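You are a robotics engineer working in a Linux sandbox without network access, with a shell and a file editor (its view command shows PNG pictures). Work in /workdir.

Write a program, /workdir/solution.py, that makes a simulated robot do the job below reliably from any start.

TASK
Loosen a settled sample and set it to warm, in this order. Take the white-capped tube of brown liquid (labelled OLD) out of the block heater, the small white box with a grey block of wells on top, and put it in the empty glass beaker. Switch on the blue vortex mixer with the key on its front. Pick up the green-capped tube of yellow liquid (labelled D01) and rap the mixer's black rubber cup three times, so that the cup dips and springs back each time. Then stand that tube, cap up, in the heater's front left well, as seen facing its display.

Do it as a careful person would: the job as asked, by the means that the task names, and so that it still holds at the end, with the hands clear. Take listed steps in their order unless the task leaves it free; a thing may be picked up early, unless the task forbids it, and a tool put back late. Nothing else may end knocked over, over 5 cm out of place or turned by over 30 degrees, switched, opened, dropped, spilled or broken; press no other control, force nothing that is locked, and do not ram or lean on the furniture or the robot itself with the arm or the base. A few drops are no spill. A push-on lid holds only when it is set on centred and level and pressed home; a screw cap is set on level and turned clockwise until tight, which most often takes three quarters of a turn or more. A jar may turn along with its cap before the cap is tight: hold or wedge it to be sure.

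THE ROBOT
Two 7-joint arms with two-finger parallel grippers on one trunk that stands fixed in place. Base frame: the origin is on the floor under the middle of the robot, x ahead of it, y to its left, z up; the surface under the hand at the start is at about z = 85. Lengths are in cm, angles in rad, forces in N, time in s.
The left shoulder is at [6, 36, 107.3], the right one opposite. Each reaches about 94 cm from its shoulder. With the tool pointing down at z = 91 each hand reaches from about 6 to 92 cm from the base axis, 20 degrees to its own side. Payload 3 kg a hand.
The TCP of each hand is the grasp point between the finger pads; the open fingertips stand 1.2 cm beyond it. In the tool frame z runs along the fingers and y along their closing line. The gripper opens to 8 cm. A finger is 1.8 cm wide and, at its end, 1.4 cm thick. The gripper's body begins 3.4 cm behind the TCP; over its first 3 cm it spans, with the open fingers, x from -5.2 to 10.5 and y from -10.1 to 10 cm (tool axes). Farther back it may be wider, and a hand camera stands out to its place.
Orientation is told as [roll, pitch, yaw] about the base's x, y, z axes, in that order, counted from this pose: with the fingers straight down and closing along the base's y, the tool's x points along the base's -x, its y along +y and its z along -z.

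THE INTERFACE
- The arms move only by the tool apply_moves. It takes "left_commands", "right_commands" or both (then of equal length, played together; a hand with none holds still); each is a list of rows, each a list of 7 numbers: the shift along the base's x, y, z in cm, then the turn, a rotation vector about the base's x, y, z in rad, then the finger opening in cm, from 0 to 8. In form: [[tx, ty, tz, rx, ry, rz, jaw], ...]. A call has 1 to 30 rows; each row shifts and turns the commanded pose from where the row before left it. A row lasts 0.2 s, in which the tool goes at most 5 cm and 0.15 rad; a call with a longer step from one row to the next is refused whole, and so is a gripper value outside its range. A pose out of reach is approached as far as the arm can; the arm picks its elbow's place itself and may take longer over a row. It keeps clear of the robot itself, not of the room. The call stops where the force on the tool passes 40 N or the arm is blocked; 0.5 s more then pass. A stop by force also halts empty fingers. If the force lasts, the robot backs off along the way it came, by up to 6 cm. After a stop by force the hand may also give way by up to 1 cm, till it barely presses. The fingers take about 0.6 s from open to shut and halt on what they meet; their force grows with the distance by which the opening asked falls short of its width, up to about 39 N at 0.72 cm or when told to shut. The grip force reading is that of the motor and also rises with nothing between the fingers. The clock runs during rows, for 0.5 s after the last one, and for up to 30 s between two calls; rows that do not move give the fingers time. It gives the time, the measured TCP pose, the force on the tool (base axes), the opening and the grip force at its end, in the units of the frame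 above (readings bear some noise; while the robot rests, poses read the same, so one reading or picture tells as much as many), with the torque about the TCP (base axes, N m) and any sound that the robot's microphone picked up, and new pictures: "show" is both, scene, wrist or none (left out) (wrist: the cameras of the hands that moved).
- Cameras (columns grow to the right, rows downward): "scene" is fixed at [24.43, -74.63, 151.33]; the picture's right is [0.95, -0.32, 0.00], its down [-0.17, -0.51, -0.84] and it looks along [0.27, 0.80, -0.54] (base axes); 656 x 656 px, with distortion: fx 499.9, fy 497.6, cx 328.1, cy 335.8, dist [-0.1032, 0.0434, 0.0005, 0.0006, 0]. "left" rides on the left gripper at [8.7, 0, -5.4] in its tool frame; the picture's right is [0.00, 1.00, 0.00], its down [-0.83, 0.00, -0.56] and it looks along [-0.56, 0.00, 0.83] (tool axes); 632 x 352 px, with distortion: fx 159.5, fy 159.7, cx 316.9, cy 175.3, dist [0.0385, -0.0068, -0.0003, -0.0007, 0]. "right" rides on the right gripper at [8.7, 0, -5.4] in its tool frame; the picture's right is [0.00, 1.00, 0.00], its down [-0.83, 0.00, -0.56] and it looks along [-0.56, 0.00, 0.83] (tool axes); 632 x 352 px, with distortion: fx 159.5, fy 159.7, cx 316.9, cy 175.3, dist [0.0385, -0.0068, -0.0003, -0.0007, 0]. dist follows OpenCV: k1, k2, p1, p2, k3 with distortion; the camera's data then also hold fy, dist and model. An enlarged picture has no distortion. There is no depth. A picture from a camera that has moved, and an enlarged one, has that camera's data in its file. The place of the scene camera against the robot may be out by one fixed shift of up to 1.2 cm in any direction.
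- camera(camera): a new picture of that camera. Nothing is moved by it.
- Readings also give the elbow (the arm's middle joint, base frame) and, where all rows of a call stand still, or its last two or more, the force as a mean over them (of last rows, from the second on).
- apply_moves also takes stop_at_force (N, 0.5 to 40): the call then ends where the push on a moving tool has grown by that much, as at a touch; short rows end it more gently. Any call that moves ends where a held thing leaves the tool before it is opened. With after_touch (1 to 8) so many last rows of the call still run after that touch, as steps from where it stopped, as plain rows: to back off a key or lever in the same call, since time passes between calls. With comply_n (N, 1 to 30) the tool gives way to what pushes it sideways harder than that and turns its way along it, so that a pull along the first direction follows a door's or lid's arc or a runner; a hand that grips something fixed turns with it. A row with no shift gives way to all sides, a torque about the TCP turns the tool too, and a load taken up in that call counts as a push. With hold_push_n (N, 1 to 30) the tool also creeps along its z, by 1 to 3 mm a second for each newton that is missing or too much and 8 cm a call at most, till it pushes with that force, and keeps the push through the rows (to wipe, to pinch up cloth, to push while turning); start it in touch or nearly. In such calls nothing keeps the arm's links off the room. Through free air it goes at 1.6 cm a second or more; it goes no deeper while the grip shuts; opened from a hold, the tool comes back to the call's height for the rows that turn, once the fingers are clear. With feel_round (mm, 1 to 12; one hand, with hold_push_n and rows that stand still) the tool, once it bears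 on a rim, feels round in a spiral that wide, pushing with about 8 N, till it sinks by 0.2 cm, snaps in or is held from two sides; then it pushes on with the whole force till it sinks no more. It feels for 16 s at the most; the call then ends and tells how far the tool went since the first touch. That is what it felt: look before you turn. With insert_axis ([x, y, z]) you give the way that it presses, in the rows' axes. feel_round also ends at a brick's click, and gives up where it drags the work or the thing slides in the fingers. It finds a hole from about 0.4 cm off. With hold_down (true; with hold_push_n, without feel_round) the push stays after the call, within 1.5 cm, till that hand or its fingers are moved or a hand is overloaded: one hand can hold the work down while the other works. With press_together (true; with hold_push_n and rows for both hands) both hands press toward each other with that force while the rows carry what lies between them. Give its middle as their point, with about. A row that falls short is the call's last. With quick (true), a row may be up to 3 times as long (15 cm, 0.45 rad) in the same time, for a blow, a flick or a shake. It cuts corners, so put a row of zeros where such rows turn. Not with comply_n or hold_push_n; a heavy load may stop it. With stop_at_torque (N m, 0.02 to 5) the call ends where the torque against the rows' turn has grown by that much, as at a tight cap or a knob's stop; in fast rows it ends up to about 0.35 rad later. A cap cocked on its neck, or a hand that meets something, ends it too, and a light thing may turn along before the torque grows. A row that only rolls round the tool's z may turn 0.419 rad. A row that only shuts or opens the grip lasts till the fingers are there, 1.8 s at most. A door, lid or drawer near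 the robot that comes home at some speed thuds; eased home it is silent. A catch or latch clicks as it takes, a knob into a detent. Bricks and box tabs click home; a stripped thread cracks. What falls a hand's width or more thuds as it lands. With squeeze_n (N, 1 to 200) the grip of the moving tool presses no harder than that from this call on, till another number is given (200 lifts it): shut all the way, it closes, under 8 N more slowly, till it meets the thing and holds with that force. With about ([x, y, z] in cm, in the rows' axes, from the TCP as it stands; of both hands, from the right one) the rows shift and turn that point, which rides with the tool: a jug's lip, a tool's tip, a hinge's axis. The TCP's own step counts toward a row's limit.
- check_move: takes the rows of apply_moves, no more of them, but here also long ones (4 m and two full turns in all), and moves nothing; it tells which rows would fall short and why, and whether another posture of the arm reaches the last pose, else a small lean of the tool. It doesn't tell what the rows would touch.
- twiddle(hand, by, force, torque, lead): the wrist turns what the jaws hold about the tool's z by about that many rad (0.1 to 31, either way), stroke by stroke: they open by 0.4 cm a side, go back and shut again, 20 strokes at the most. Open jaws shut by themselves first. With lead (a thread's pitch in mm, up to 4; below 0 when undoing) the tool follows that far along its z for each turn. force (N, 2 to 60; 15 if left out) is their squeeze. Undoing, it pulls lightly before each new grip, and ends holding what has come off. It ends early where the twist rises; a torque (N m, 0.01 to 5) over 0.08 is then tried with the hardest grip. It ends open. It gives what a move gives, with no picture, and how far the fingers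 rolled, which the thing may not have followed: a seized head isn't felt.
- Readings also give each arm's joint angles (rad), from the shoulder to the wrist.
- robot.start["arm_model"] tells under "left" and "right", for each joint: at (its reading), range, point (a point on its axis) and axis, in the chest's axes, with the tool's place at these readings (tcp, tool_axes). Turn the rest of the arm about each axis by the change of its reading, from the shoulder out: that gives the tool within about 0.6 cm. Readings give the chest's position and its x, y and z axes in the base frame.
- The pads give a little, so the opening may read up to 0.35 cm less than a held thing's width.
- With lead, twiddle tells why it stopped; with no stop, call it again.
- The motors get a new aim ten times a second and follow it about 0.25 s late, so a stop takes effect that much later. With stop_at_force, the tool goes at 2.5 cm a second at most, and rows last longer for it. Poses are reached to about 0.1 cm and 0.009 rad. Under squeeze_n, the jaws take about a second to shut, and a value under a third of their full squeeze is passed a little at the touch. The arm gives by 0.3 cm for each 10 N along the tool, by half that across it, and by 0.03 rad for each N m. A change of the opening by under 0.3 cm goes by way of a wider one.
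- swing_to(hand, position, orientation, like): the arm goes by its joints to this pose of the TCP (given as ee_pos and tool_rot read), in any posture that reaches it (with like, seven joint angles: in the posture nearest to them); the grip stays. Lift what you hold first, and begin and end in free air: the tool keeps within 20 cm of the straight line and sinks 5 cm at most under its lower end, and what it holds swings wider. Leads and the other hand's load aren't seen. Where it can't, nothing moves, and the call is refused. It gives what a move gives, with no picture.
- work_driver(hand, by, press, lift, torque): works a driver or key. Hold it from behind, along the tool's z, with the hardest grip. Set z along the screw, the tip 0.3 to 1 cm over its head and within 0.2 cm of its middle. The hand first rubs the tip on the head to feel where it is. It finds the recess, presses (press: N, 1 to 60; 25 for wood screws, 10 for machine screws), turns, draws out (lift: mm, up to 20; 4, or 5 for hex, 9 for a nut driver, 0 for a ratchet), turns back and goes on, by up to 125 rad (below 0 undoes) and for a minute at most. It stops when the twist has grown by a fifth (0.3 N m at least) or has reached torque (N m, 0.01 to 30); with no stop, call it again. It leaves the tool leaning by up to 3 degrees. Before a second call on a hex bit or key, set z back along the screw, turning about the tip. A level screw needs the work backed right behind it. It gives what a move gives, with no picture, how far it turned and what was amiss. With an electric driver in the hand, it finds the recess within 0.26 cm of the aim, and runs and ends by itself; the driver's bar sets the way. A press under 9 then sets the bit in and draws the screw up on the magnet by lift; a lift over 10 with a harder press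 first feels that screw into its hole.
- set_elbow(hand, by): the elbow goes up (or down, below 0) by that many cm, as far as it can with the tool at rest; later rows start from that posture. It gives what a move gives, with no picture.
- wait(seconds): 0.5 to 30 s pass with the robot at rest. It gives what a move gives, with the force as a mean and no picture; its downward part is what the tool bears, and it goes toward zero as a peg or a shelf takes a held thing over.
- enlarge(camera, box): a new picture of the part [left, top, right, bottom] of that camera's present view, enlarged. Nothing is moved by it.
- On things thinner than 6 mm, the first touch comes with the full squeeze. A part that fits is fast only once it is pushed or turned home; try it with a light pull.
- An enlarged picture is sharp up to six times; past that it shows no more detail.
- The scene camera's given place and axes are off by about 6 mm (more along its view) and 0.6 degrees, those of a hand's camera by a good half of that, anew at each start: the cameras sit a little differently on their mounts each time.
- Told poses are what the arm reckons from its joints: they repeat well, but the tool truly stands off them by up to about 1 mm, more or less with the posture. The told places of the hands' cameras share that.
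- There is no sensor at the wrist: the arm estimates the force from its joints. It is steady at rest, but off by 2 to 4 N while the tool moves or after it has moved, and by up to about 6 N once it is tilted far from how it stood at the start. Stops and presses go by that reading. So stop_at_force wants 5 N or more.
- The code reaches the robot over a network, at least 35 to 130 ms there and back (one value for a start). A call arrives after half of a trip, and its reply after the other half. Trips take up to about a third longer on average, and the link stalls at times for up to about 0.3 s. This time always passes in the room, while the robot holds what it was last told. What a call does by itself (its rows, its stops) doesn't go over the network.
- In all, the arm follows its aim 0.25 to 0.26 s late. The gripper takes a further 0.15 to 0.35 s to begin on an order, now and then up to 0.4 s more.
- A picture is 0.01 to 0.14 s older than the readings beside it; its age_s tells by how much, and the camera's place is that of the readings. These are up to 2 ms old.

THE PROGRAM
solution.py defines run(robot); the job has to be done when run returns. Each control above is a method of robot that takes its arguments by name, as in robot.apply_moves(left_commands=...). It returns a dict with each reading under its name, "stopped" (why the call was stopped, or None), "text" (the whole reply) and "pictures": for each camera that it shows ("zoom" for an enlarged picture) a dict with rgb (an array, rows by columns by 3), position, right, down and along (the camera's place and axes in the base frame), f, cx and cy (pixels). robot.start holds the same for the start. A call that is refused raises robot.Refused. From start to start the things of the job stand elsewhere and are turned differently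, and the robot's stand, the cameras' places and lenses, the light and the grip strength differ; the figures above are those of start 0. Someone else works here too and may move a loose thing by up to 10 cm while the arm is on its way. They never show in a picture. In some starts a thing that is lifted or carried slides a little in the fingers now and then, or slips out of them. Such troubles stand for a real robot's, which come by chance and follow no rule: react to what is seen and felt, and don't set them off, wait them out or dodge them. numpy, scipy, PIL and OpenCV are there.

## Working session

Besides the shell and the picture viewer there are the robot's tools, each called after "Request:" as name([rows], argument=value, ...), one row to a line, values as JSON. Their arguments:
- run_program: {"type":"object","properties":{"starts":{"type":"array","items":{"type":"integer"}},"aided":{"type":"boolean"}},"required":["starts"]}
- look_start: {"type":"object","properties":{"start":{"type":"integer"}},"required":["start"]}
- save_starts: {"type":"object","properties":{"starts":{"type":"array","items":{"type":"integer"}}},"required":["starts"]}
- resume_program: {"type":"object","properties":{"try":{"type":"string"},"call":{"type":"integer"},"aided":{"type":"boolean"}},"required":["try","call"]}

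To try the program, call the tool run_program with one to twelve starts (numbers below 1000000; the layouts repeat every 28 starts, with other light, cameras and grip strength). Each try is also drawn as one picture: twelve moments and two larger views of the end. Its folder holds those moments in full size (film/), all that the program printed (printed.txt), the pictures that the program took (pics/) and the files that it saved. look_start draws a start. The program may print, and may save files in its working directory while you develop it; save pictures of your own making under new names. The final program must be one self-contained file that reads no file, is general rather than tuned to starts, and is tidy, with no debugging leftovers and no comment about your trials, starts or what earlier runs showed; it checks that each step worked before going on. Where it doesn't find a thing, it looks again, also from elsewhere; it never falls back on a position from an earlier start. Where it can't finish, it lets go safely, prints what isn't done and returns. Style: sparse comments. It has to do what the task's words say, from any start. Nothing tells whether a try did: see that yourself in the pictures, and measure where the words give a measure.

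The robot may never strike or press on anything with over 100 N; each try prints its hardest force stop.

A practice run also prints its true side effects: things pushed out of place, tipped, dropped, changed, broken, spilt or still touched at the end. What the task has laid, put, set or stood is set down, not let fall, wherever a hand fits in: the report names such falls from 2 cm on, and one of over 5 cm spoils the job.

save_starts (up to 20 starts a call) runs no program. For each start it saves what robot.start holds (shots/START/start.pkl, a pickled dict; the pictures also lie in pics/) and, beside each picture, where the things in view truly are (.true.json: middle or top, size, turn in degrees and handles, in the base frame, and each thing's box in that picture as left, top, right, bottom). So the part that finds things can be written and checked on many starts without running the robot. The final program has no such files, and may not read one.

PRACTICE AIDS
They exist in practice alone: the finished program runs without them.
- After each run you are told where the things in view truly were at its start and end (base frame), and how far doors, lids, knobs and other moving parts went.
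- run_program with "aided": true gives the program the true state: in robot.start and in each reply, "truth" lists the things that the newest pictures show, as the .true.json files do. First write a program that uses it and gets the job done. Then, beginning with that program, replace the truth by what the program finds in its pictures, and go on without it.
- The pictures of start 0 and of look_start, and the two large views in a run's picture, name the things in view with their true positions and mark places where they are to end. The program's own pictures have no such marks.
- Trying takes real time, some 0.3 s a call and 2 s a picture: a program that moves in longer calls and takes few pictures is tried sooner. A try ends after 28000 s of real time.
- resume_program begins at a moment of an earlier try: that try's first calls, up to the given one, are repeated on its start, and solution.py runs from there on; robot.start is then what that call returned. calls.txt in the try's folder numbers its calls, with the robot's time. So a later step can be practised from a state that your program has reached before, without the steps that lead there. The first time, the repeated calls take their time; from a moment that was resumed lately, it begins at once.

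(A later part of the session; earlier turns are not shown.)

```bash
cd /workdir; ls dev runs | head -80; wc dev/p*.py dev/dbg.py; cat dev/build.sh; cat dev/p1_core.py
```

```text
dev:
base0.py
build.sh
cal.py
dbg.py
e1.py
e2.py
e3.py
e4.py
e5.py
full.py
lib.py
m.png
m0.png
m1.png
m2.png
meas.py
mont.py
p1_core.py
p2_find.py
p3_plan.py
p4_job.py
t.py
tab.py
viz.py

runs:
003_start0
004_start0
005_start0
006_start1
007_start1
  172   915  7228 dev/p1_core.py
  241  1465 11363 dev/p2_find.py
  226  1371 10598 dev/p3_plan.py
  402  1982 18151 dev/p4_job.py
   41   159  2310 dev/dbg.py
 1082  5892 49650 total
cd /workdir/dev; cat p1_core.py p2_find.py p3_plan.py p4_job.py > full.py
if [ "$1" = final ]; then cp full.py ../solution.py; else cat full.py dbg.py $1 > ../solution.py; fi
python3 -m pyflakes full.py 2>/dev/null; python3 -c "import full"
"""Put the OLD tube in the beaker, switch on the mixer, rap its cup with D01 and stand D01 in the heater."""
import itertools

import cv2
import numpy as np
from scipy import ndimage
from scipy.optimize import least_squares
from scipy.spatial.transform import Rotation

UP = np.array([0.0, 0.0, 1.0])
BENCH = 85.0


def unit(v):
    return v / np.maximum(np.linalg.norm(v, axis=-1, keepdims=True), 1e-9)


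def turn(axis, degrees):
    return Rotation.from_euler(axis, degrees, degrees=True).as_matrix()


def aligned(a, b):
    """The smallest rotation that takes unit vector a to b."""
    cross = np.cross(a, b)
    return Rotation.from_rotvec(unit(cross) * np.arctan2(np.linalg.norm(cross), a @ b)).as_matrix()


def heading(degrees):
    return np.array([np.cos(np.radians(degrees)), np.sin(np.radians(degrees)), 0.0])


def bearing(v):
    return np.degrees(np.arctan2(v[1], v[0]))


def placed(points, pose):
    """Points of a thing that stands on the bench at pose (x, y, yaw)."""
    return np.asarray(points, float) @ turn("z", pose[2]).T + [pose[0], pose[1], BENCH]


def lathe(*profile, n=32):
    """Points of a round body about the z axis, from (radius, z) pairs."""
    a = np.linspace(0, 2 * np.pi, n, endpoint=False)
    return np.vstack([np.c_[r * np.cos(a), r * np.sin(a), np.full(n, z)] for r, z in profile])


def corners(xs, ys, zs):
    return np.array(list(itertools.product(xs, ys, zs)), float)


class View:
    """A picture and its camera; shift corrects the camera's place along its own axes."""

    def __init__(self, picture, shift=(0, 0, 0)):
        self.picture = picture
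        self.axes = np.array([picture["right"], picture["down"], picture["along"]], float)
        self.place = np.array(picture["position"], float) + np.asarray(shift) @ self.axes
        self.focal = np.array([picture["f"], picture.get("fy", picture["f"])], float)
        self.centre = np.array([picture["cx"], picture["cy"]], float)
        self.dist = np.array(picture.get("dist", [0] * 5), float)
        self.size = np.array(picture["rgb"].shape[1::-1])
        rgb = cv2.GaussianBlur(picture["rgb"].astype(np.float32), (0, 0), 0.7)
        self.r, self.g, self.b = np.log(rgb + 12).transpose(2, 0, 1)
        self.light = (self.r + self.g + self.b) / 3

    def tint(self, name):
        r, g, b = self.r, self.g, self.b
        return {
            "dark": lambda: -self.light,
            "black": lambda: -np.maximum(np.maximum(r, g), b),
            "green": lambda: g - np.maximum(r, b),
            "blue": lambda: b - np.maximum(r, g),
            "orange": lambda: r - np.maximum(g, b),
            "yellow": lambda: np.minimum(r, g) - b,
            "teal": lambda: np.minimum(g, b) - r,
        }[name]()

    def _bend(self, xy):
        k1, k2, p1, p2, k3 = self.dist
        x, y = xy[..., 0], xy[..., 1]
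        rr = np.minimum(x * x + y * y, 6.0)
        scale = 1 + rr * (k1 + rr * (k2 + rr * k3))
        return np.stack([x * scale + 2 * p1 * x * y + p2 * (rr + 2 * x * x),
                         y * scale + 2 * p2 * x * y + p1 * (rr + 2 * y * y)], -1)

    def project(self, points):
        d = (np.asarray(points, float) - self.place) @ self.axes.T
        return self._bend(d[..., :2] / np.maximum(d[..., 2:], 0.05)) * self.focal + self.centre

    def ray(self, uv):
        seen = (np.asarray(uv, float) - self.centre) / self.focal
        xy = seen.copy()
        for _ in range(8):
            xy += seen - self._bend(xy)
        return unit(np.concatenate([xy, np.ones_like(xy[..., :1])], -1) @ self.axes)

    def on_level(self, uv, z):
        d = self.ray(uv)
        return self.place + d * (z - self.place[2]) / np.minimum(d[..., 2:], -1e-3)

    def inside(self, uv, border=0):
        return np.all((uv >= border) & (uv <= self.size - 1 - border), axis=-1)

    def scale(self, point):
        """Pixels per cm at a point."""
        return self.focal[0] / max((point - self.place) @ self.axes[2], 0.05)

    def sample(self, image, points):
        return pixels(image, self.project(points))


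def pixels(image, uv):
    return ndimage.map_coordinates(image, [uv[..., 1], uv[..., 0]], order=1, cval=np.nan)


def blobs(mask, least):
    """Pixel lists (u, v) of the connected parts of a mask, largest first."""
    count, labels, stats, _ = cv2.connectedComponentsWithStats(mask.astype(np.uint8))
    order = sorted(range(1, count), key=lambda i: -stats[i, cv2.CC_STAT_AREA])
    return [np.argwhere(labels == i)[:, ::-1].astype(float) for i in order[:30]
            if stats[i, cv2.CC_STAT_AREA] >= least]


def hull_samples(uv, n=48):
    """Evenly spaced places on the convex outline of uv, as weights on its points, with outward normals."""
    a = cv2.convexHull(uv.astype(np.float32), returnPoints=False).ravel()
    b = np.roll(a, -1)
    side = uv[b] - uv[a]
    length = np.linalg.norm(side, axis=1)
    ends = np.cumsum(length)
    along = (np.arange(n) + 0.5) / n * ends[-1]
    k = np.searchsorted(ends, along)
    back = (ends[k] - along) / np.maximum(length[k], 1e-9)
    weights = np.zeros((n, len(uv)))
    weights[np.arange(n), a[k]] += back
    weights[np.arange(n), b[k]] += 1 - back
    normal = unit(side[k][:, ::-1] * [1, -1])
    return weights, normal * np.sign(np.sum(normal * (weights @ uv - uv.mean(0)), 1, keepdims=True))


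def fit_outlines(views, images, shape, guess, reach, spread, contrast=0.12):
    """Adjust guess until each convex part of shape(guess) is outlined by a fall in its image.

    reach is how far to search (cm) and spread how far each parameter may stray.
    Returns the parameters and, for each part, the share of its outline that lies on such an edge.
    """
    x = start = np.array(guess, float)
    views = views if isinstance(views, list) else [views] * len(images)
    for width in (reach, reach, reach / 2, reach / 4, reach / 4):
        edges = []
        for view, image, part in zip(views, images, shape(x)):
            uv, scale = view.project(part), view.scale(part.mean(0))
            weights, normal = hull_samples(uv)
            span = max(int(width * scale), 4)
            steps = np.arange(-span - 2, span + 3)
            profile = pixels(image, (weights @ uv)[:, None] + normal[:, None] * steps[:, None])
            fall = np.nan_to_num(profile[:, :-4] + profile[:, 1:-3] - profile[:, 3:-1] - profile[:, 4:]) / 2
            best = np.argmax(fall * (1 - 0.5 * (steps[2:-2] / span) ** 2), 1)
            found = fall[np.arange(len(best)), best] > contrast
            offset = np.sum(normal * (weights @ uv), 1) + steps[2:-2][best]
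            edges.append((weights, normal, offset, found, max(0.04 * scale, 1.5)))

        def gaps(p):
            return [(np.sum(normal * (weights @ view.project(part)), 1) - offset) / slack
                    for view, part, (weights, normal, offset, _, slack) in zip(views, shape(p), edges)]

        def errors(p):
            return np.concatenate([g[e[3]] for g, e in zip(gaps(p), edges)] + [(p - start) / spread])

        x = least_squares(errors, x, loss="soft_l1" if width == reach else "cauchy",
                          f_scale=0.5, x_scale=spread, max_nfev=25).x
    return x, np.array([np.mean(e[3] & (abs(g) < 1)) for g, e in zip(gaps(x), edges)])
```

```bash
cd /workdir; cat dev/p2_find.py
```

```text
def best_shift(view, images, parts, shifts, gap):
    """The shift that best lays the parts' outlines on falls in their images, and its score."""
    score = np.zeros(len(shifts))
    for image, part in zip(images, parts):
        weights, normal = hull_samples(view.project(part), 24)
        uv = view.project(weights @ part + shifts[:, None])
        step = normal * max(gap * view.scale(part.mean(0)), 1.0)
        score += np.clip(np.nan_to_num(pixels(image, uv - step) - pixels(image, uv + step)), -0.1, 0.4).mean(1)
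    return shifts[np.argmax(score)], score.max()


def grid(reach, step):
    line = np.arange(-reach, reach + step / 2, step)
    return corners(line, line, [0])


# The hand, in tool axes.
CAMERA_PLACE = np.array([8.65, 0.0, -5.31])
CAMERA_AXES = np.array([[0, 1, 0], [-0.827, 0, -0.5622], [-0.5622, 0, 0.827]])
SHUT_PADS = np.vstack([corners([0.875], [-0.845, 0.845], [-0.745, 0.79]), corners([-0.875], [-0.68, 0.68], [-0.745])])

# The things, each in its own axes: x away from its front, z up from its foot.
WELLS = corners([1.0, 5.6], [3.5, 0.0, -3.5], [13.5])
FRONT_LEFT = 0
WELL_DEPTH = 5.9
HEATER_KEY = corners([-10.4, -10.0], [-6.4, -3.0], [2.6, 5.0])
HEATER_DISPLAY = corners([-10.0], [-1.1, 5.9], [2.6, 5.0])
MIXER_BODY = np.vstack([lathe((0.9, 1.05), (1.5, 1.8), (1.25, 5.1), (0.6, 5.9), n=16) + c
                        for c in corners([-5.5, 5.5], [-4.45, 4.45], [0])])
MIXER_KEY = corners([-7.3, -7.0], [-1.62, 1.62], [1.8, 3.45])
MIXER_DISPLAY = corners([-7.0], [-4.55, -2.1], [1.9, 3.35])
MIXER_LAMP = np.array([-7.05, 3.25, 2.65])
CUP = lathe((1.4, 9.5), (1.62, 11.55))
CUP_FLOOR, CUP_TRAVEL = 10.3, 0.3
RIM_RADIUS, RIM_HEIGHT, BEAKER_FLOOR = 3.43, 9.4, 0.3
TUBE_LENGTH, RACK_FLOOR = 12.0, 0.3
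CAP = lathe((1.1, 10.8), (1.1, 11.85), (0.97, 12.0))
LIQUID = lathe((0.17, 0.1), (0.72, 2.2), (0.72, 3.0))


def tool_pose(picture):
    """The tool's place and axes that belong to a hand camera's picture."""
    axes = np.array([picture["right"], picture["down"], picture["along"]]).T @ CAMERA_AXES
    return picture["position"] - axes @ CAMERA_PLACE, Rotation.from_matrix(axes).as_matrix()


def mount_shift(view):
    """How far the camera sits off its told place, from a picture of the shut pads; None if unclear."""
    place, axes = tool_pose(view.picture)
    pads, black = SHUT_PADS @ axes.T + place, view.tint("black")
    sight = unit(place - view.place)
    across = np.array([axes[:, 1], np.cross(sight, axes[:, 1]), sight])
    shift, _ = best_shift(view, [black], [pads], grid(1.4, 0.1) @ across, 0.15)
    shift, share = fit_outlines(view, [black], lambda x: [pads + x], shift, 0.25, np.ones(3))
    return -shift @ view.axes.T if share[0] > 0.7 else None


def spots(view, tint, level, z, least, most):
    """Places at height z of the patches of a colour that are between least and most cm across."""
    found = []
    for uv in blobs(view.tint(tint) > level, 5):
        place = view.on_level(uv.mean(0), z)
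        slant = unit(place - view.place) @ view.axes[2]
        across = 2 * np.sqrt(len(uv) * slant / np.pi) / view.scale(place)
        if least < across < most and 20 < place[0] < 115 and abs(place[1]) < 80:
            found.append((place, uv))
    return found


def heater_guesses(view):
    """Poses of the heater, from its orange key with the teal display to its left."""
    teal, guesses = np.maximum(view.tint("teal"), 0), []
    for key, _ in spots(view, "orange", 0.35, BENCH + 3.8, 1.3, 5.0):
        poses = [[*(key - turn("z", yaw) @ HEATER_KEY.mean(0))[:2], yaw] for yaw in range(-50, 51, 10)]
        line = np.linspace(HEATER_DISPLAY[:2].mean(0), HEATER_DISPLAY[2:].mean(0), 12)
        lit = [np.nan_to_num(view.sample(teal, placed(line, pose))).mean() for pose in poses]
        if max(lit) > 0.2:
            guesses.append(np.array(poses[np.argmax(lit)]))
    return guesses


def well_rims(pose):
    return [lathe((0.92, 0.0)) + well for well in placed(WELLS, pose)]


def fit_wells(view, guess, reach=1.2):
    """The heater's pose and which wells show empty; None unless three wells are plain to see."""
    images = [view.tint("dark")] * len(WELLS)
    shift, _ = best_shift(view, images, well_rims(guess), grid(reach, 0.15), 0.2)
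    pose, share = fit_outlines(view, images, well_rims, guess + shift, 0.3, np.array([0.5, 0.5, 4.0]))
    return (pose, share > 0.8) if np.sum(share > 0.7) >= 3 else None


def fit_heater(view, guess):
    """The heater's pose from a view of its front and its wells."""
    dark = view.tint("dark")
    images = [view.tint("orange"), dark] + [dark] * len(WELLS)
    key, trials = placed(HEATER_KEY.mean(0), guess), []
    for yaw in guess[2] + np.arange(-24, 25, 3):
        pose = np.array([*(key - turn("z", yaw) @ HEATER_KEY.mean(0))[:2], yaw])
        parts = [placed(HEATER_KEY, pose), placed(HEATER_DISPLAY, pose)] + well_rims(pose)
        shift, score = best_shift(view, images, parts, grid(3.0, 0.3), 0.3)
        trials.append((score, pose + shift))
    found = fit_wells(view, max(trials, key=lambda t: t[0])[1], 0.6)
    return None if found is None else found[0]


def mixer_guesses(view):
    return [np.array([place[0] + 0.5, place[1], 0.0]) for place, _ in spots(view, "blue", 0.22, BENCH + 5, 7, 17)]


def mixer_parts(pose):
    return [placed(part, pose) for part in (MIXER_BODY, MIXER_KEY, MIXER_DISPLAY, CUP)]


def fit_mixer(view, guess, yaws=(0,), reach=1.5):
    """The mixer's pose; None unless its key shows."""
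    blue = view.tint("blue")
    images = [blue, -blue, -blue, view.tint("black")]
    trials = []
    for yaw in yaws:
        shift, score = best_shift(view, images, mixer_parts(guess + [0, 0, yaw]), grid(reach, 0.3), 0.35)
        trials.append((score, guess + shift + [0, 0, yaw]))
    guess = max(trials, key=lambda t: t[0])[1]
    pose, share = fit_outlines(view, images, mixer_parts, guess, 0.5, np.array([1.0, 1.0, 6.0]), 0.08)
    return pose if share[1] > 0.6 and share.mean() > 0.5 else None


def fit_cup(view, guess):
    """The mixer's pose from a close view of its cup."""
    images = [view.tint("black")]
    shift, _ = best_shift(view, images, [placed(CUP, guess)], grid(0.9, 0.15), 0.2)
    place, share = fit_outlines(view, images, lambda x: [placed(CUP, [*x, 0])], (guess + shift)[:2], 0.3,
                                np.full(2, 0.5))
    return np.array([*place, guess[2]]) if share[0] > 0.5 else None


def lamp_lit(view, mixer):
    glow = view.sample(view.g, placed(MIXER_LAMP + grid(0.15, 0.15)[:, ::-1], mixer))
    return np.median(glow) > np.log(200)


def cap_guesses(view):
    return [np.array([place[0], place[1], 0.0])
            for place, uv in spots(view, "green", 0.22, BENCH + RACK_FLOOR + 11.5, 1.6, 3.4)
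            if np.median(pixels(view.tint("yellow"), uv)) > 0.25]


def fit_cap(view, guess):
    """The place of the upright green-capped tube in the rack."""
    images, cap = [view.tint("green")], CAP + RACK_FLOOR * UP
    shift, _ = best_shift(view, images, [placed(cap, guess)], grid(3.0, 0.2), 0.25)
    place, share = fit_outlines(view, images, lambda x: [placed(cap, [*x, 0])], (guess + shift)[:2], 0.3,
                                np.full(2, 0.5), 0.08)
    return np.array([*place, 0.0]) if share[0] > 0.8 else None


def tube_points(points, tip, axis):
    """Points of a tube whose tip is at tip and whose cap lies along axis."""
    return points @ aligned(UP, axis).T + tip


def fit_held_tube(views, tip, axis):
    """Tip and axis (tool axes) of the held green-capped tube, from views of its cap and its liquid."""
    images = [views[0].tint("green"), views[1].tint("yellow")]
    poses = [tool_pose(view.picture) for view in views]

    def held(x):
        swing = Rotation.from_euler("yx", x[:2], degrees=True).as_matrix()
        return swing @ (tip + x[2] * axis + x[3] * np.cross(axis, [0, 1, 0])) + [0, x[4], 0], swing @ axis

    def shape(x):
        return [tube_points(part, *held(x)) @ axes.T + place for part, (place, axes) in zip((CAP, LIQUID), poses)]

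    def score(x):
        return sum(best_shift(view, [image], [part], grid(0.2, 0.2), 0.2)[1]
                   for view, image, part in zip(views, images, shape(x)))

    guess = max(([swing, 0, slide, 0, 0] for swing in np.arange(-30, 31, 2.0)
                 for slide in np.arange(-0.9, 1.3, 0.3)), key=score)
    x, share = fit_outlines(views, images, shape, guess, 0.35, np.array([4, 2, 0.4, 0.2, 0.1]), 0.08)
    return held(x) if share[0] > 0.4 and share[1] > 0.5 else None


def rim_peaks(view, low, high, step, count):
    """Likeliest middles of the beaker's rim, a thin dark ring, between two corners; with their scores."""
    pad = RIM_RADIUS + 1
    xs, ys = (np.arange(low[i] - pad, high[i] + pad, step) for i in (0, 1))
    level = corners(xs, ys, [BENCH + RIM_HEIGHT]).reshape(len(xs), len(ys), 3)
    light = cv2.GaussianBlur(view.light, (0, 0), max(0.06 * view.scale(level.mean((0, 1))), 0.1))
    plan = view.sample(light, level)

    def moved(image, way):
        return np.roll(image, tuple(-np.round(way[:2] / step).astype(int)), (0, 1))

    score = np.zeros_like(plan)
    for angle in np.arange(0, 180, 7.5):
        way = heading(angle)
        line = np.minimum(moved(plan, 0.45 * way), moved(plan, -0.45 * way)) - plan
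        line = np.clip(np.nan_to_num(line) / 0.12, 0, 1)
        score += (moved(line, RIM_RADIUS * way) + moved(line, -RIM_RADIUS * way)) / 48
    score = ndimage.gaussian_filter(score, 0.08 / step) - ndimage.uniform_filter(score, int(2.5 / step))
    tops = np.argwhere((score == ndimage.maximum_filter(score, int(3 / step))) & (score > 0.1))
    tops = sorted(tops, key=lambda t: -score[tuple(t)])[:count]
    return [(np.array([xs[i], ys[j], 0.0]), score[i, j]) for i, j in tops]


def beaker_guesses(view):
    return [place for place, score in rim_peaks(view, (24, -62), (85, 45), 0.15, 2) if score > 0.2]


def fit_beaker(view, guess, reach=3.0):
    peaks = rim_peaks(view, guess - reach, guess + reach, 0.06, 1)
    return peaks[0][0] if peaks and peaks[0][1] > 0.35 else None


def tall_things(views):
    """Boxes under whatever shows the same colour from several sides, above the height of the low things."""
    axes = np.arange(24.0, 112), np.arange(-80.0, 70), np.arange(BENCH + 10, BENCH + 32)
    cells = corners(*axes).reshape(*map(len, axes), 3)
    tints = {"green": 0.2, "blue": 0.3, "yellow": 0.55, "teal": 0.35}
    seen, agree = 0, dict.fromkeys(tints, 0)
    for view in views:
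        uv = view.project(cells)
        side, low = np.moveaxis((uv - view.centre) / view.focal, -1, 0)
        clear = view.inside(uv) & ((low < 0.25) | ((abs(side) > 1.1) & (low < 0.65)))
        u, v = np.moveaxis(np.where(clear[..., None], uv + 0.5, 0).astype(int), -1, 0)
        seen = seen + clear
        for tint, least in tints.items():
            agree[tint] = agree[tint] + (clear & (ndimage.maximum_filter(view.tint(tint), 5) > least)[v, u])
    boxes = []
    for tint in tints:
        labels, count = ndimage.label((agree[tint] >= 3) & (agree[tint] >= 0.8 * seen), np.ones((3, 3, 3)))
        for k in range(1, count + 1):
            part = cells[labels == k]
            middle, size, yaw = cv2.minAreaRect(part[:, :2].astype(np.float32))
            if len(part) > 2:
                boxes.append((*middle, yaw, size[0] / 2, size[1] / 2, part[:, 2].max(), tint))
    return boxes
```

```bash
cd /workdir; cat dev/p3_plan.py; cat dev/dbg.py
```

```text
DOWN = np.diag([-1.0, 1.0, -1.0])
UPPER_ARM, FOREARM, WRIST_OFFSET, TOOL_LENGTH = 32.66, 39.28, 8.8, 20.7
HAND_BALLS = np.array(
    [(0, y, z, r) for z, r, w in ((-5.3, 2.0, 8.1), (-7.6, 2.7, 7.4), (-9.4, 3.0, 7.0)) for y in np.linspace(-w, w, 9)]
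    + [(-3.8, y, z, 1.6) for y in (-0.7, 0.7) for z in (-4.9, -6.8)]
    + [(9.0, 0, -5.6, 2.0), (6.2, 0, -7.4, 1.0), (4.2, 0, -8.6, 1.0), (0, 7, -13.5, 2.6), (0, -7, -13.5, 2.6)]
    + [(0, 0, z, 4.6) for z in (-13, -17, -21, -26)])


def orient(yaw, tilt, roll=0, spin=0):
    """Tool axes with the fingers tilted from straight down toward the heading yaw."""
    return turn("z", yaw) @ turn("y", -tilt) @ turn("x", roll) @ turn("z", spin) @ DOWN


def shifted(pose, by):
    return pose[0] + by, pose[1]


class Hold:
    """Where a tube sits in the hand: its tip and the way to its cap, in tool axes."""

    def __init__(self, tip, axis):
        self.tip, self.axis = tip, axis

    @classmethod
    def under_cap(cls, tilt):
        axis = orient(0, tilt).T @ UP
        return cls(-(TUBE_LENGTH - 2.5) * axis, axis)

    def pose(self, tip, yaw, lean=0):
        """The tool pose that puts the tip there, with the tube's foot leaning toward the heading yaw."""
        upright = aligned(DOWN @ self.axis, UP) @ DOWN
        axes = turn("z", yaw) @ turn("y", -lean) @ upright
        return tip - axes @ self.tip, axes

    def balls(self):
        return np.array([[*(self.tip + s * self.axis), r] for s, r in ((0.4, 0.4), (2, 0.9), (4, 0.9), (6, 0.9))])


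def box(pose, middle, half, top, radius=0.0):
    """An upright box with rounded sides that stands on the bench."""
    return [*placed([*middle, 0], pose)[:2], pose[2], half[0], half[1], radius, BENCH + top]


def heater_boxes(pose):
    return [box(pose, (0, 0), (9.2, 7.0), 7.2, 1.0), box(pose, (3.3, 0), (4.5, 5.5), 13.5)]


def mixer_boxes(pose):
    return [box(pose, (0, 0), (5.6, 4.5), 5.8, 1.3), box(pose, (0, 0), (0, 0), 7.8, 4.3),
            box(pose, (0, 0), (0, 0), 9.0, 3.0), box(pose, (0, 0), (0, 0), 11.6, 1.65)]


def box_distances(points, boxes):
    """Distance from each point (rows) to each box (columns)."""
    boxes = np.asarray(boxes, float).reshape(-1, 7)
    dx, dy = points[:, :1] - boxes[:, 0], points[:, 1:2] - boxes[:, 1]
    c, s = np.cos(np.radians(boxes[:, 2])), np.sin(np.radians(boxes[:, 2]))
    a, b = abs(c * dx + s * dy) - boxes[:, 3], abs(c * dy - s * dx) - boxes[:, 4]
    side = np.hypot(np.maximum(a, 0), np.maximum(b, 0)) + np.minimum(np.maximum(a, b), 0) - boxes[:, 5]
    over = points[:, 2:3] - boxes[:, 6]
    return np.hypot(np.maximum(side, 0), np.maximum(over, 0)) + np.minimum(np.maximum(side, over), 0)


class Stuck(Exception):
    pass


class Dropped(Exception):
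    pass


class Arm:
    """One arm with its gripper and camera."""

    def __init__(self, robot, name):
        self.robot, self.name, self.reading = robot, name, robot.start
        self.side = 1 if name == "left" else -1
        self.shoulder = np.add(robot.start["chest position"], robot.start["arm_model"][name]["point"][0])
        self.first = robot.start["pictures"][name]
        self.pose = tool_pose(self.first)
        self.shift = np.zeros(3)
        self.jaw = 8.0
        self.hold = None

    def read(self, name):
        return np.array(self.reading[f"{self.name}_{name}"], float)

    def outward(self, point):
        return bearing(point - self.shoulder)

    def twist(self, pose):
        """The hand's heading, counted the way that its last joint can turn."""
        away = self.outward(pose[0])
        return away - self.side * ((self.side * (away - bearing(pose[1][:, 1]) + 90) + 135) % 360 - 135)

    def joints(self, pose):
        """Wrist and elbow for a tool pose, with the elbow up, and the reach left over."""
        along = pose[1][:, 2]
        top = pose[0] - TOOL_LENGTH * along
        level = unit((top - self.shoulder) * [1, 1, 0])
        ahead, forearm = np.cross(along, np.cross(level, -UP)), level
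        for _ in range(5):
            wrist = top - WRIST_OFFSET * unit(forearm - (forearm @ along) * along + 0.2 * ahead)
            span = np.linalg.norm(wrist - self.shoulder)
            line = (wrist - self.shoulder) / span
            rise = unit(UP - line[2] * line)
            part = min((span ** 2 + UPPER_ARM ** 2 - FOREARM ** 2) / (2 * span), UPPER_ARM)
            elbow = self.shoulder + part * line + np.sqrt(max(UPPER_ARM ** 2 - part ** 2, 0)) * rise
            forearm = unit(unit(wrist - elbow) - 0.21 * rise)
        return wrist, elbow, UPPER_ARM + FOREARM - span

    def room(self, pose, boxes, extra=None):
        """The clearance of the hand's body and the arm, and of any extra balls; far below 0 out of reach."""
        wrist, elbow, spare = self.joints(pose)
        if spare < 0.45 or not -100 < self.side * (self.outward(pose[0]) - self.twist(pose)) < 195:
            return -20 + min(spare, 0)
        balls = HAND_BALLS if extra is None else np.vstack([HAND_BALLS, extra])
        points = np.vstack([balls[:, :3] @ pose[1].T + pose[0], np.linspace(wrist, elbow, 6)])
        gaps = np.c_[box_distances(points, boxes), points[:, 2] - BENCH].min(1)
        return np.min(gaps - np.r_[balls[:, 3], np.full(6, 6.0)])

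    def strain(self, poses, boxes):
        """How unwelcome these poses are; infinite if the arm cannot take one."""
        room = min(self.room(pose, boxes) for pose in poses)
        if room < 0.2:
            return np.inf
        spare = min(self.joints(pose)[2] for pose in poses)
        askew = abs(self.twist(poses[0]) - self.outward(poses[0][0]))
        return max(3 - room, 0) ** 2 + 0.3 * max(3 - spare, 0) ** 2 + min(askew / 45, 1.5) ** 2

    def between(self, a, b, step):
        """Poses from a (left out) to b, one for each row."""
        twists = self.twist(a), self.twist(b)
        start = turn("z", -twists[0]) @ a[1]
        swing = Rotation.from_matrix(turn("z", -twists[1]) @ b[1] @ start.T).as_rotvec()
        angle = np.linalg.norm(swing) + abs(np.radians(twists[1] - twists[0]))
        n = int(max(np.ceil(np.linalg.norm(b[0] - a[0]) / step), np.ceil(angle / 0.13), 1))
        return [(a[0] + t * (b[0] - a[0]),
                 turn("z", np.interp(t, (0, 1), twists)) @ Rotation.from_rotvec(t * swing).as_matrix() @ start)
                for t in np.arange(1, n + 1) / n]

    def play(self, rows, **options):
        """Run rows of shifts and turns; tells whether the call was stopped."""
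        rows = [[*map(float, row), self.jaw] for row in rows]
        self.reading = self.robot.apply_moves(**{f"{self.name}_commands": rows}, **options)
        self.pose = self.read("ee_pos"), Rotation.from_euler("xyz", self.read("tool_rot")).as_matrix() @ DOWN
        if self.hold and self.jaw == 0 and self.read("opening") < 0.9:
            self.hold = None
            raise Dropped
        return bool(self.reading["stopped"])

    def move(self, *goals, step=3.0, **options):
        """Go straight from goal to goal; tells whether the arm was stopped on the way."""
        path = [self.pose]
        for k, goal in enumerate(goals):
            path += path[-1:] * (k > 0) + self.between(path[-1], goal, step)
        rows = [np.r_[b[0] - a[0], Rotation.from_matrix(b[1] @ a[1].T).as_rotvec()] for a, b in zip(path, path[1:])]
        return any(self.play(rows[i:i + 30], **options) for i in range(0, len(rows), 30))

    def go(self, *goals, step=3.0):
        """Move through free air and make sure of arriving."""
        for _ in range(3):
            stopped = self.move(*goals, step=step)
            off = np.linalg.norm(self.pose[0] - goals[-1][0])
            askew = Rotation.from_matrix(self.pose[1] @ goals[-1][1].T).magnitude()
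            if off < 0.3 and askew < 0.03:
                return
            if stopped and off > 1.5 and "force" in self.reading["stopped"]:
                break
            goals = goals[-1:]
        raise Stuck(f"the {self.name} hand did not get where it was sent")

    def travel(self, goal, boxes):
        """Go to a pose by the shortest of a few routes that keeps clear of the boxes."""
        half = max(self.jaw, self.read("opening")) / 2
        extra = [(0, s * (half + y), z, r) for s in (-1, 1) for y, z, r in ((0.7, 0.2, 1.0), (1.7, -2.2, 1.2))]
        extra = np.vstack([extra, self.hold.balls()]) if self.hold else np.array(extra)
        need = min(2.5, self.room(self.pose, boxes, extra), self.room(goal, boxes, extra)) - 0.25
        detours = [np.array(d, float) for d in ((0, 0, 0), (0, 0, 5), (0, 0, 11), (0, 0, 20), (-9, 0, 4), (-18, 0, 8))]
        routes = [[self.pose, shifted(self.pose, a), shifted(goal, b), goal] for a in detours for b in detours]
        routes.sort(key=lambda r: np.linalg.norm(np.diff([pose[0] for pose in r], axis=0), axis=1).sum())
        best, most = None, min(need, 0.3)
        for route in routes:
            room = min(self.room(pose, boxes, extra)
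                       for a, b in zip(route, route[1:]) for pose in self.between(a, b, 2.0))
            if room >= most:
                best, most = route, room
            if room >= need:
                break
        if best is None:
            raise Stuck(f"the {self.name} hand has no clear way")
        self.go(*[b for a, b in zip(best[:2], best[1:3]) if np.any(a[0] != b[0]) and np.any(b[0] != goal[0])], goal)

    def grip(self, opening, **options):
        self.jaw = float(opening)
        self.play([np.zeros(6)], **options)
        return self.read("opening")

    def push(self):
        """The force on the tool at rest."""
        self.play([np.zeros(6)] * 3)
        return self.read("wrist_force")

    def heard(self, sound):
        return sound in str(self.reading.get("heard", ""))

    def view(self, picture):
        self.pose = tool_pose(picture)
        return View(picture, self.shift)

    def look(self):
        return self.view(self.robot.camera(camera=self.name)["pictures"][self.name])

    def zoom(self, point, radius):
        """An enlarged view of the ball round a point."""
        axes = CAMERA_AXES @ self.pose[1].T
        place = self.pose[0] + self.pose[1] @ CAMERA_PLACE
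        wide = View({**self.first, "position": place, "right": axes[0], "down": axes[1], "along": axes[2]}, self.shift)
        uv = wide.project(point + radius * np.vstack([np.eye(3), -np.eye(3)]))
        low = np.clip(uv.min(0), 0, wide.size - 40)
        high = np.clip(uv.max(0), low + 40, wide.size)
        reply = self.robot.enlarge(camera=self.name, box=[int(v) for v in (*low, *high)])
        return self.view(reply["pictures"]["zoom"])


# ---- development harness ----
import pickle as _pk, traceback as _tb, inspect as _ins
_LOG=[]; _TXT=[]
def _note(*a): _TXT.append(' '.join(str(np.round(x,2).tolist()) if isinstance(x,(np.ndarray,float,np.floating)) else str(x) for x in a))
class _Spy:
    def __init__(s,r): s.r=r; s.start=r.start; s.Refused=r.Refused; s.n=0
    def __getattr__(s,name):
        f=getattr(s.r,name)
        def call(**k):
            who=[x.function for x in _ins.stack(0)[1:6] if x.function not in('play','move','<genexpr>','<listcomp>')]
            out=f(**k); s.n+=1
            if name in('camera','enlarge'):
                p=list(out['pictures'].values())[0]
                _LOG.append(dict(n=s.n,who=who,cam=k['camera'],pic={a:b for a,b in p.items() if a!='rgb'},truth=out.get('truth')))
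                _note(s.n,name,who[:3])
            elif name=='apply_moves':
                h='left' if 'left_commands' in k else 'right'
                _note(s.n,out['time_s'],h[0],who[:3],len(k[h+'_commands']),out[h+'_ee_pos'],'F',out[h+'_wrist_force'],'o',out[h+'_opening'],out[h+'_finger_force'],out.get('heard') or '',out['stopped'] or '',out['text'][out['text'].find('chest axes'):].split('\n')[1:] if not out['stopped'] and not out.get('heard') else '')
            return out
        return call
def _wrap(name):
    f=globals()[name]
    def g(*a,**k):
        r=f(*a,**k); _note('   ',name,'->',*(r if isinstance(r,tuple) else [r])); return r
    globals()[name]=g
for _n in ('fit_outlines','mount_shift','fit_wells','fit_heater','fit_mixer','fit_cup','lamp_lit','fit_cap','fit_held_tube','fit_beaker'): _wrap(_n)
_ch=cheapest
def cheapest(o,w):
    r=_ch(o,w); _note('    plan',w,*[x.name if isinstance(x,Arm) else x.axis if isinstance(x,Hold) else np.r_[x[0],Rotation.from_matrix(x[1]@DOWN).as_euler('xyz',degrees=True)] if isinstance(x,tuple) else x for x in r]); return r
_run=run
_J=Job.__init__
def _init(s,r): _J(s,r); globals()['_job']=s
Job.__init__=_init
def run(robot):
    try: _run(_Spy(robot))
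    except Exception: print(_tb.format_exc()[-900:])
    finally:
        _note('others',np.array(_job.others)); _note('at',_job.at)
        open('log.txt','w').write('\n'.join(_TXT)); _pk.dump(dict(log=_LOG,shift={a.name:a.shift for a in _job.arms},at=_job.at,others=_job.others),open('log.pkl','wb'))
```

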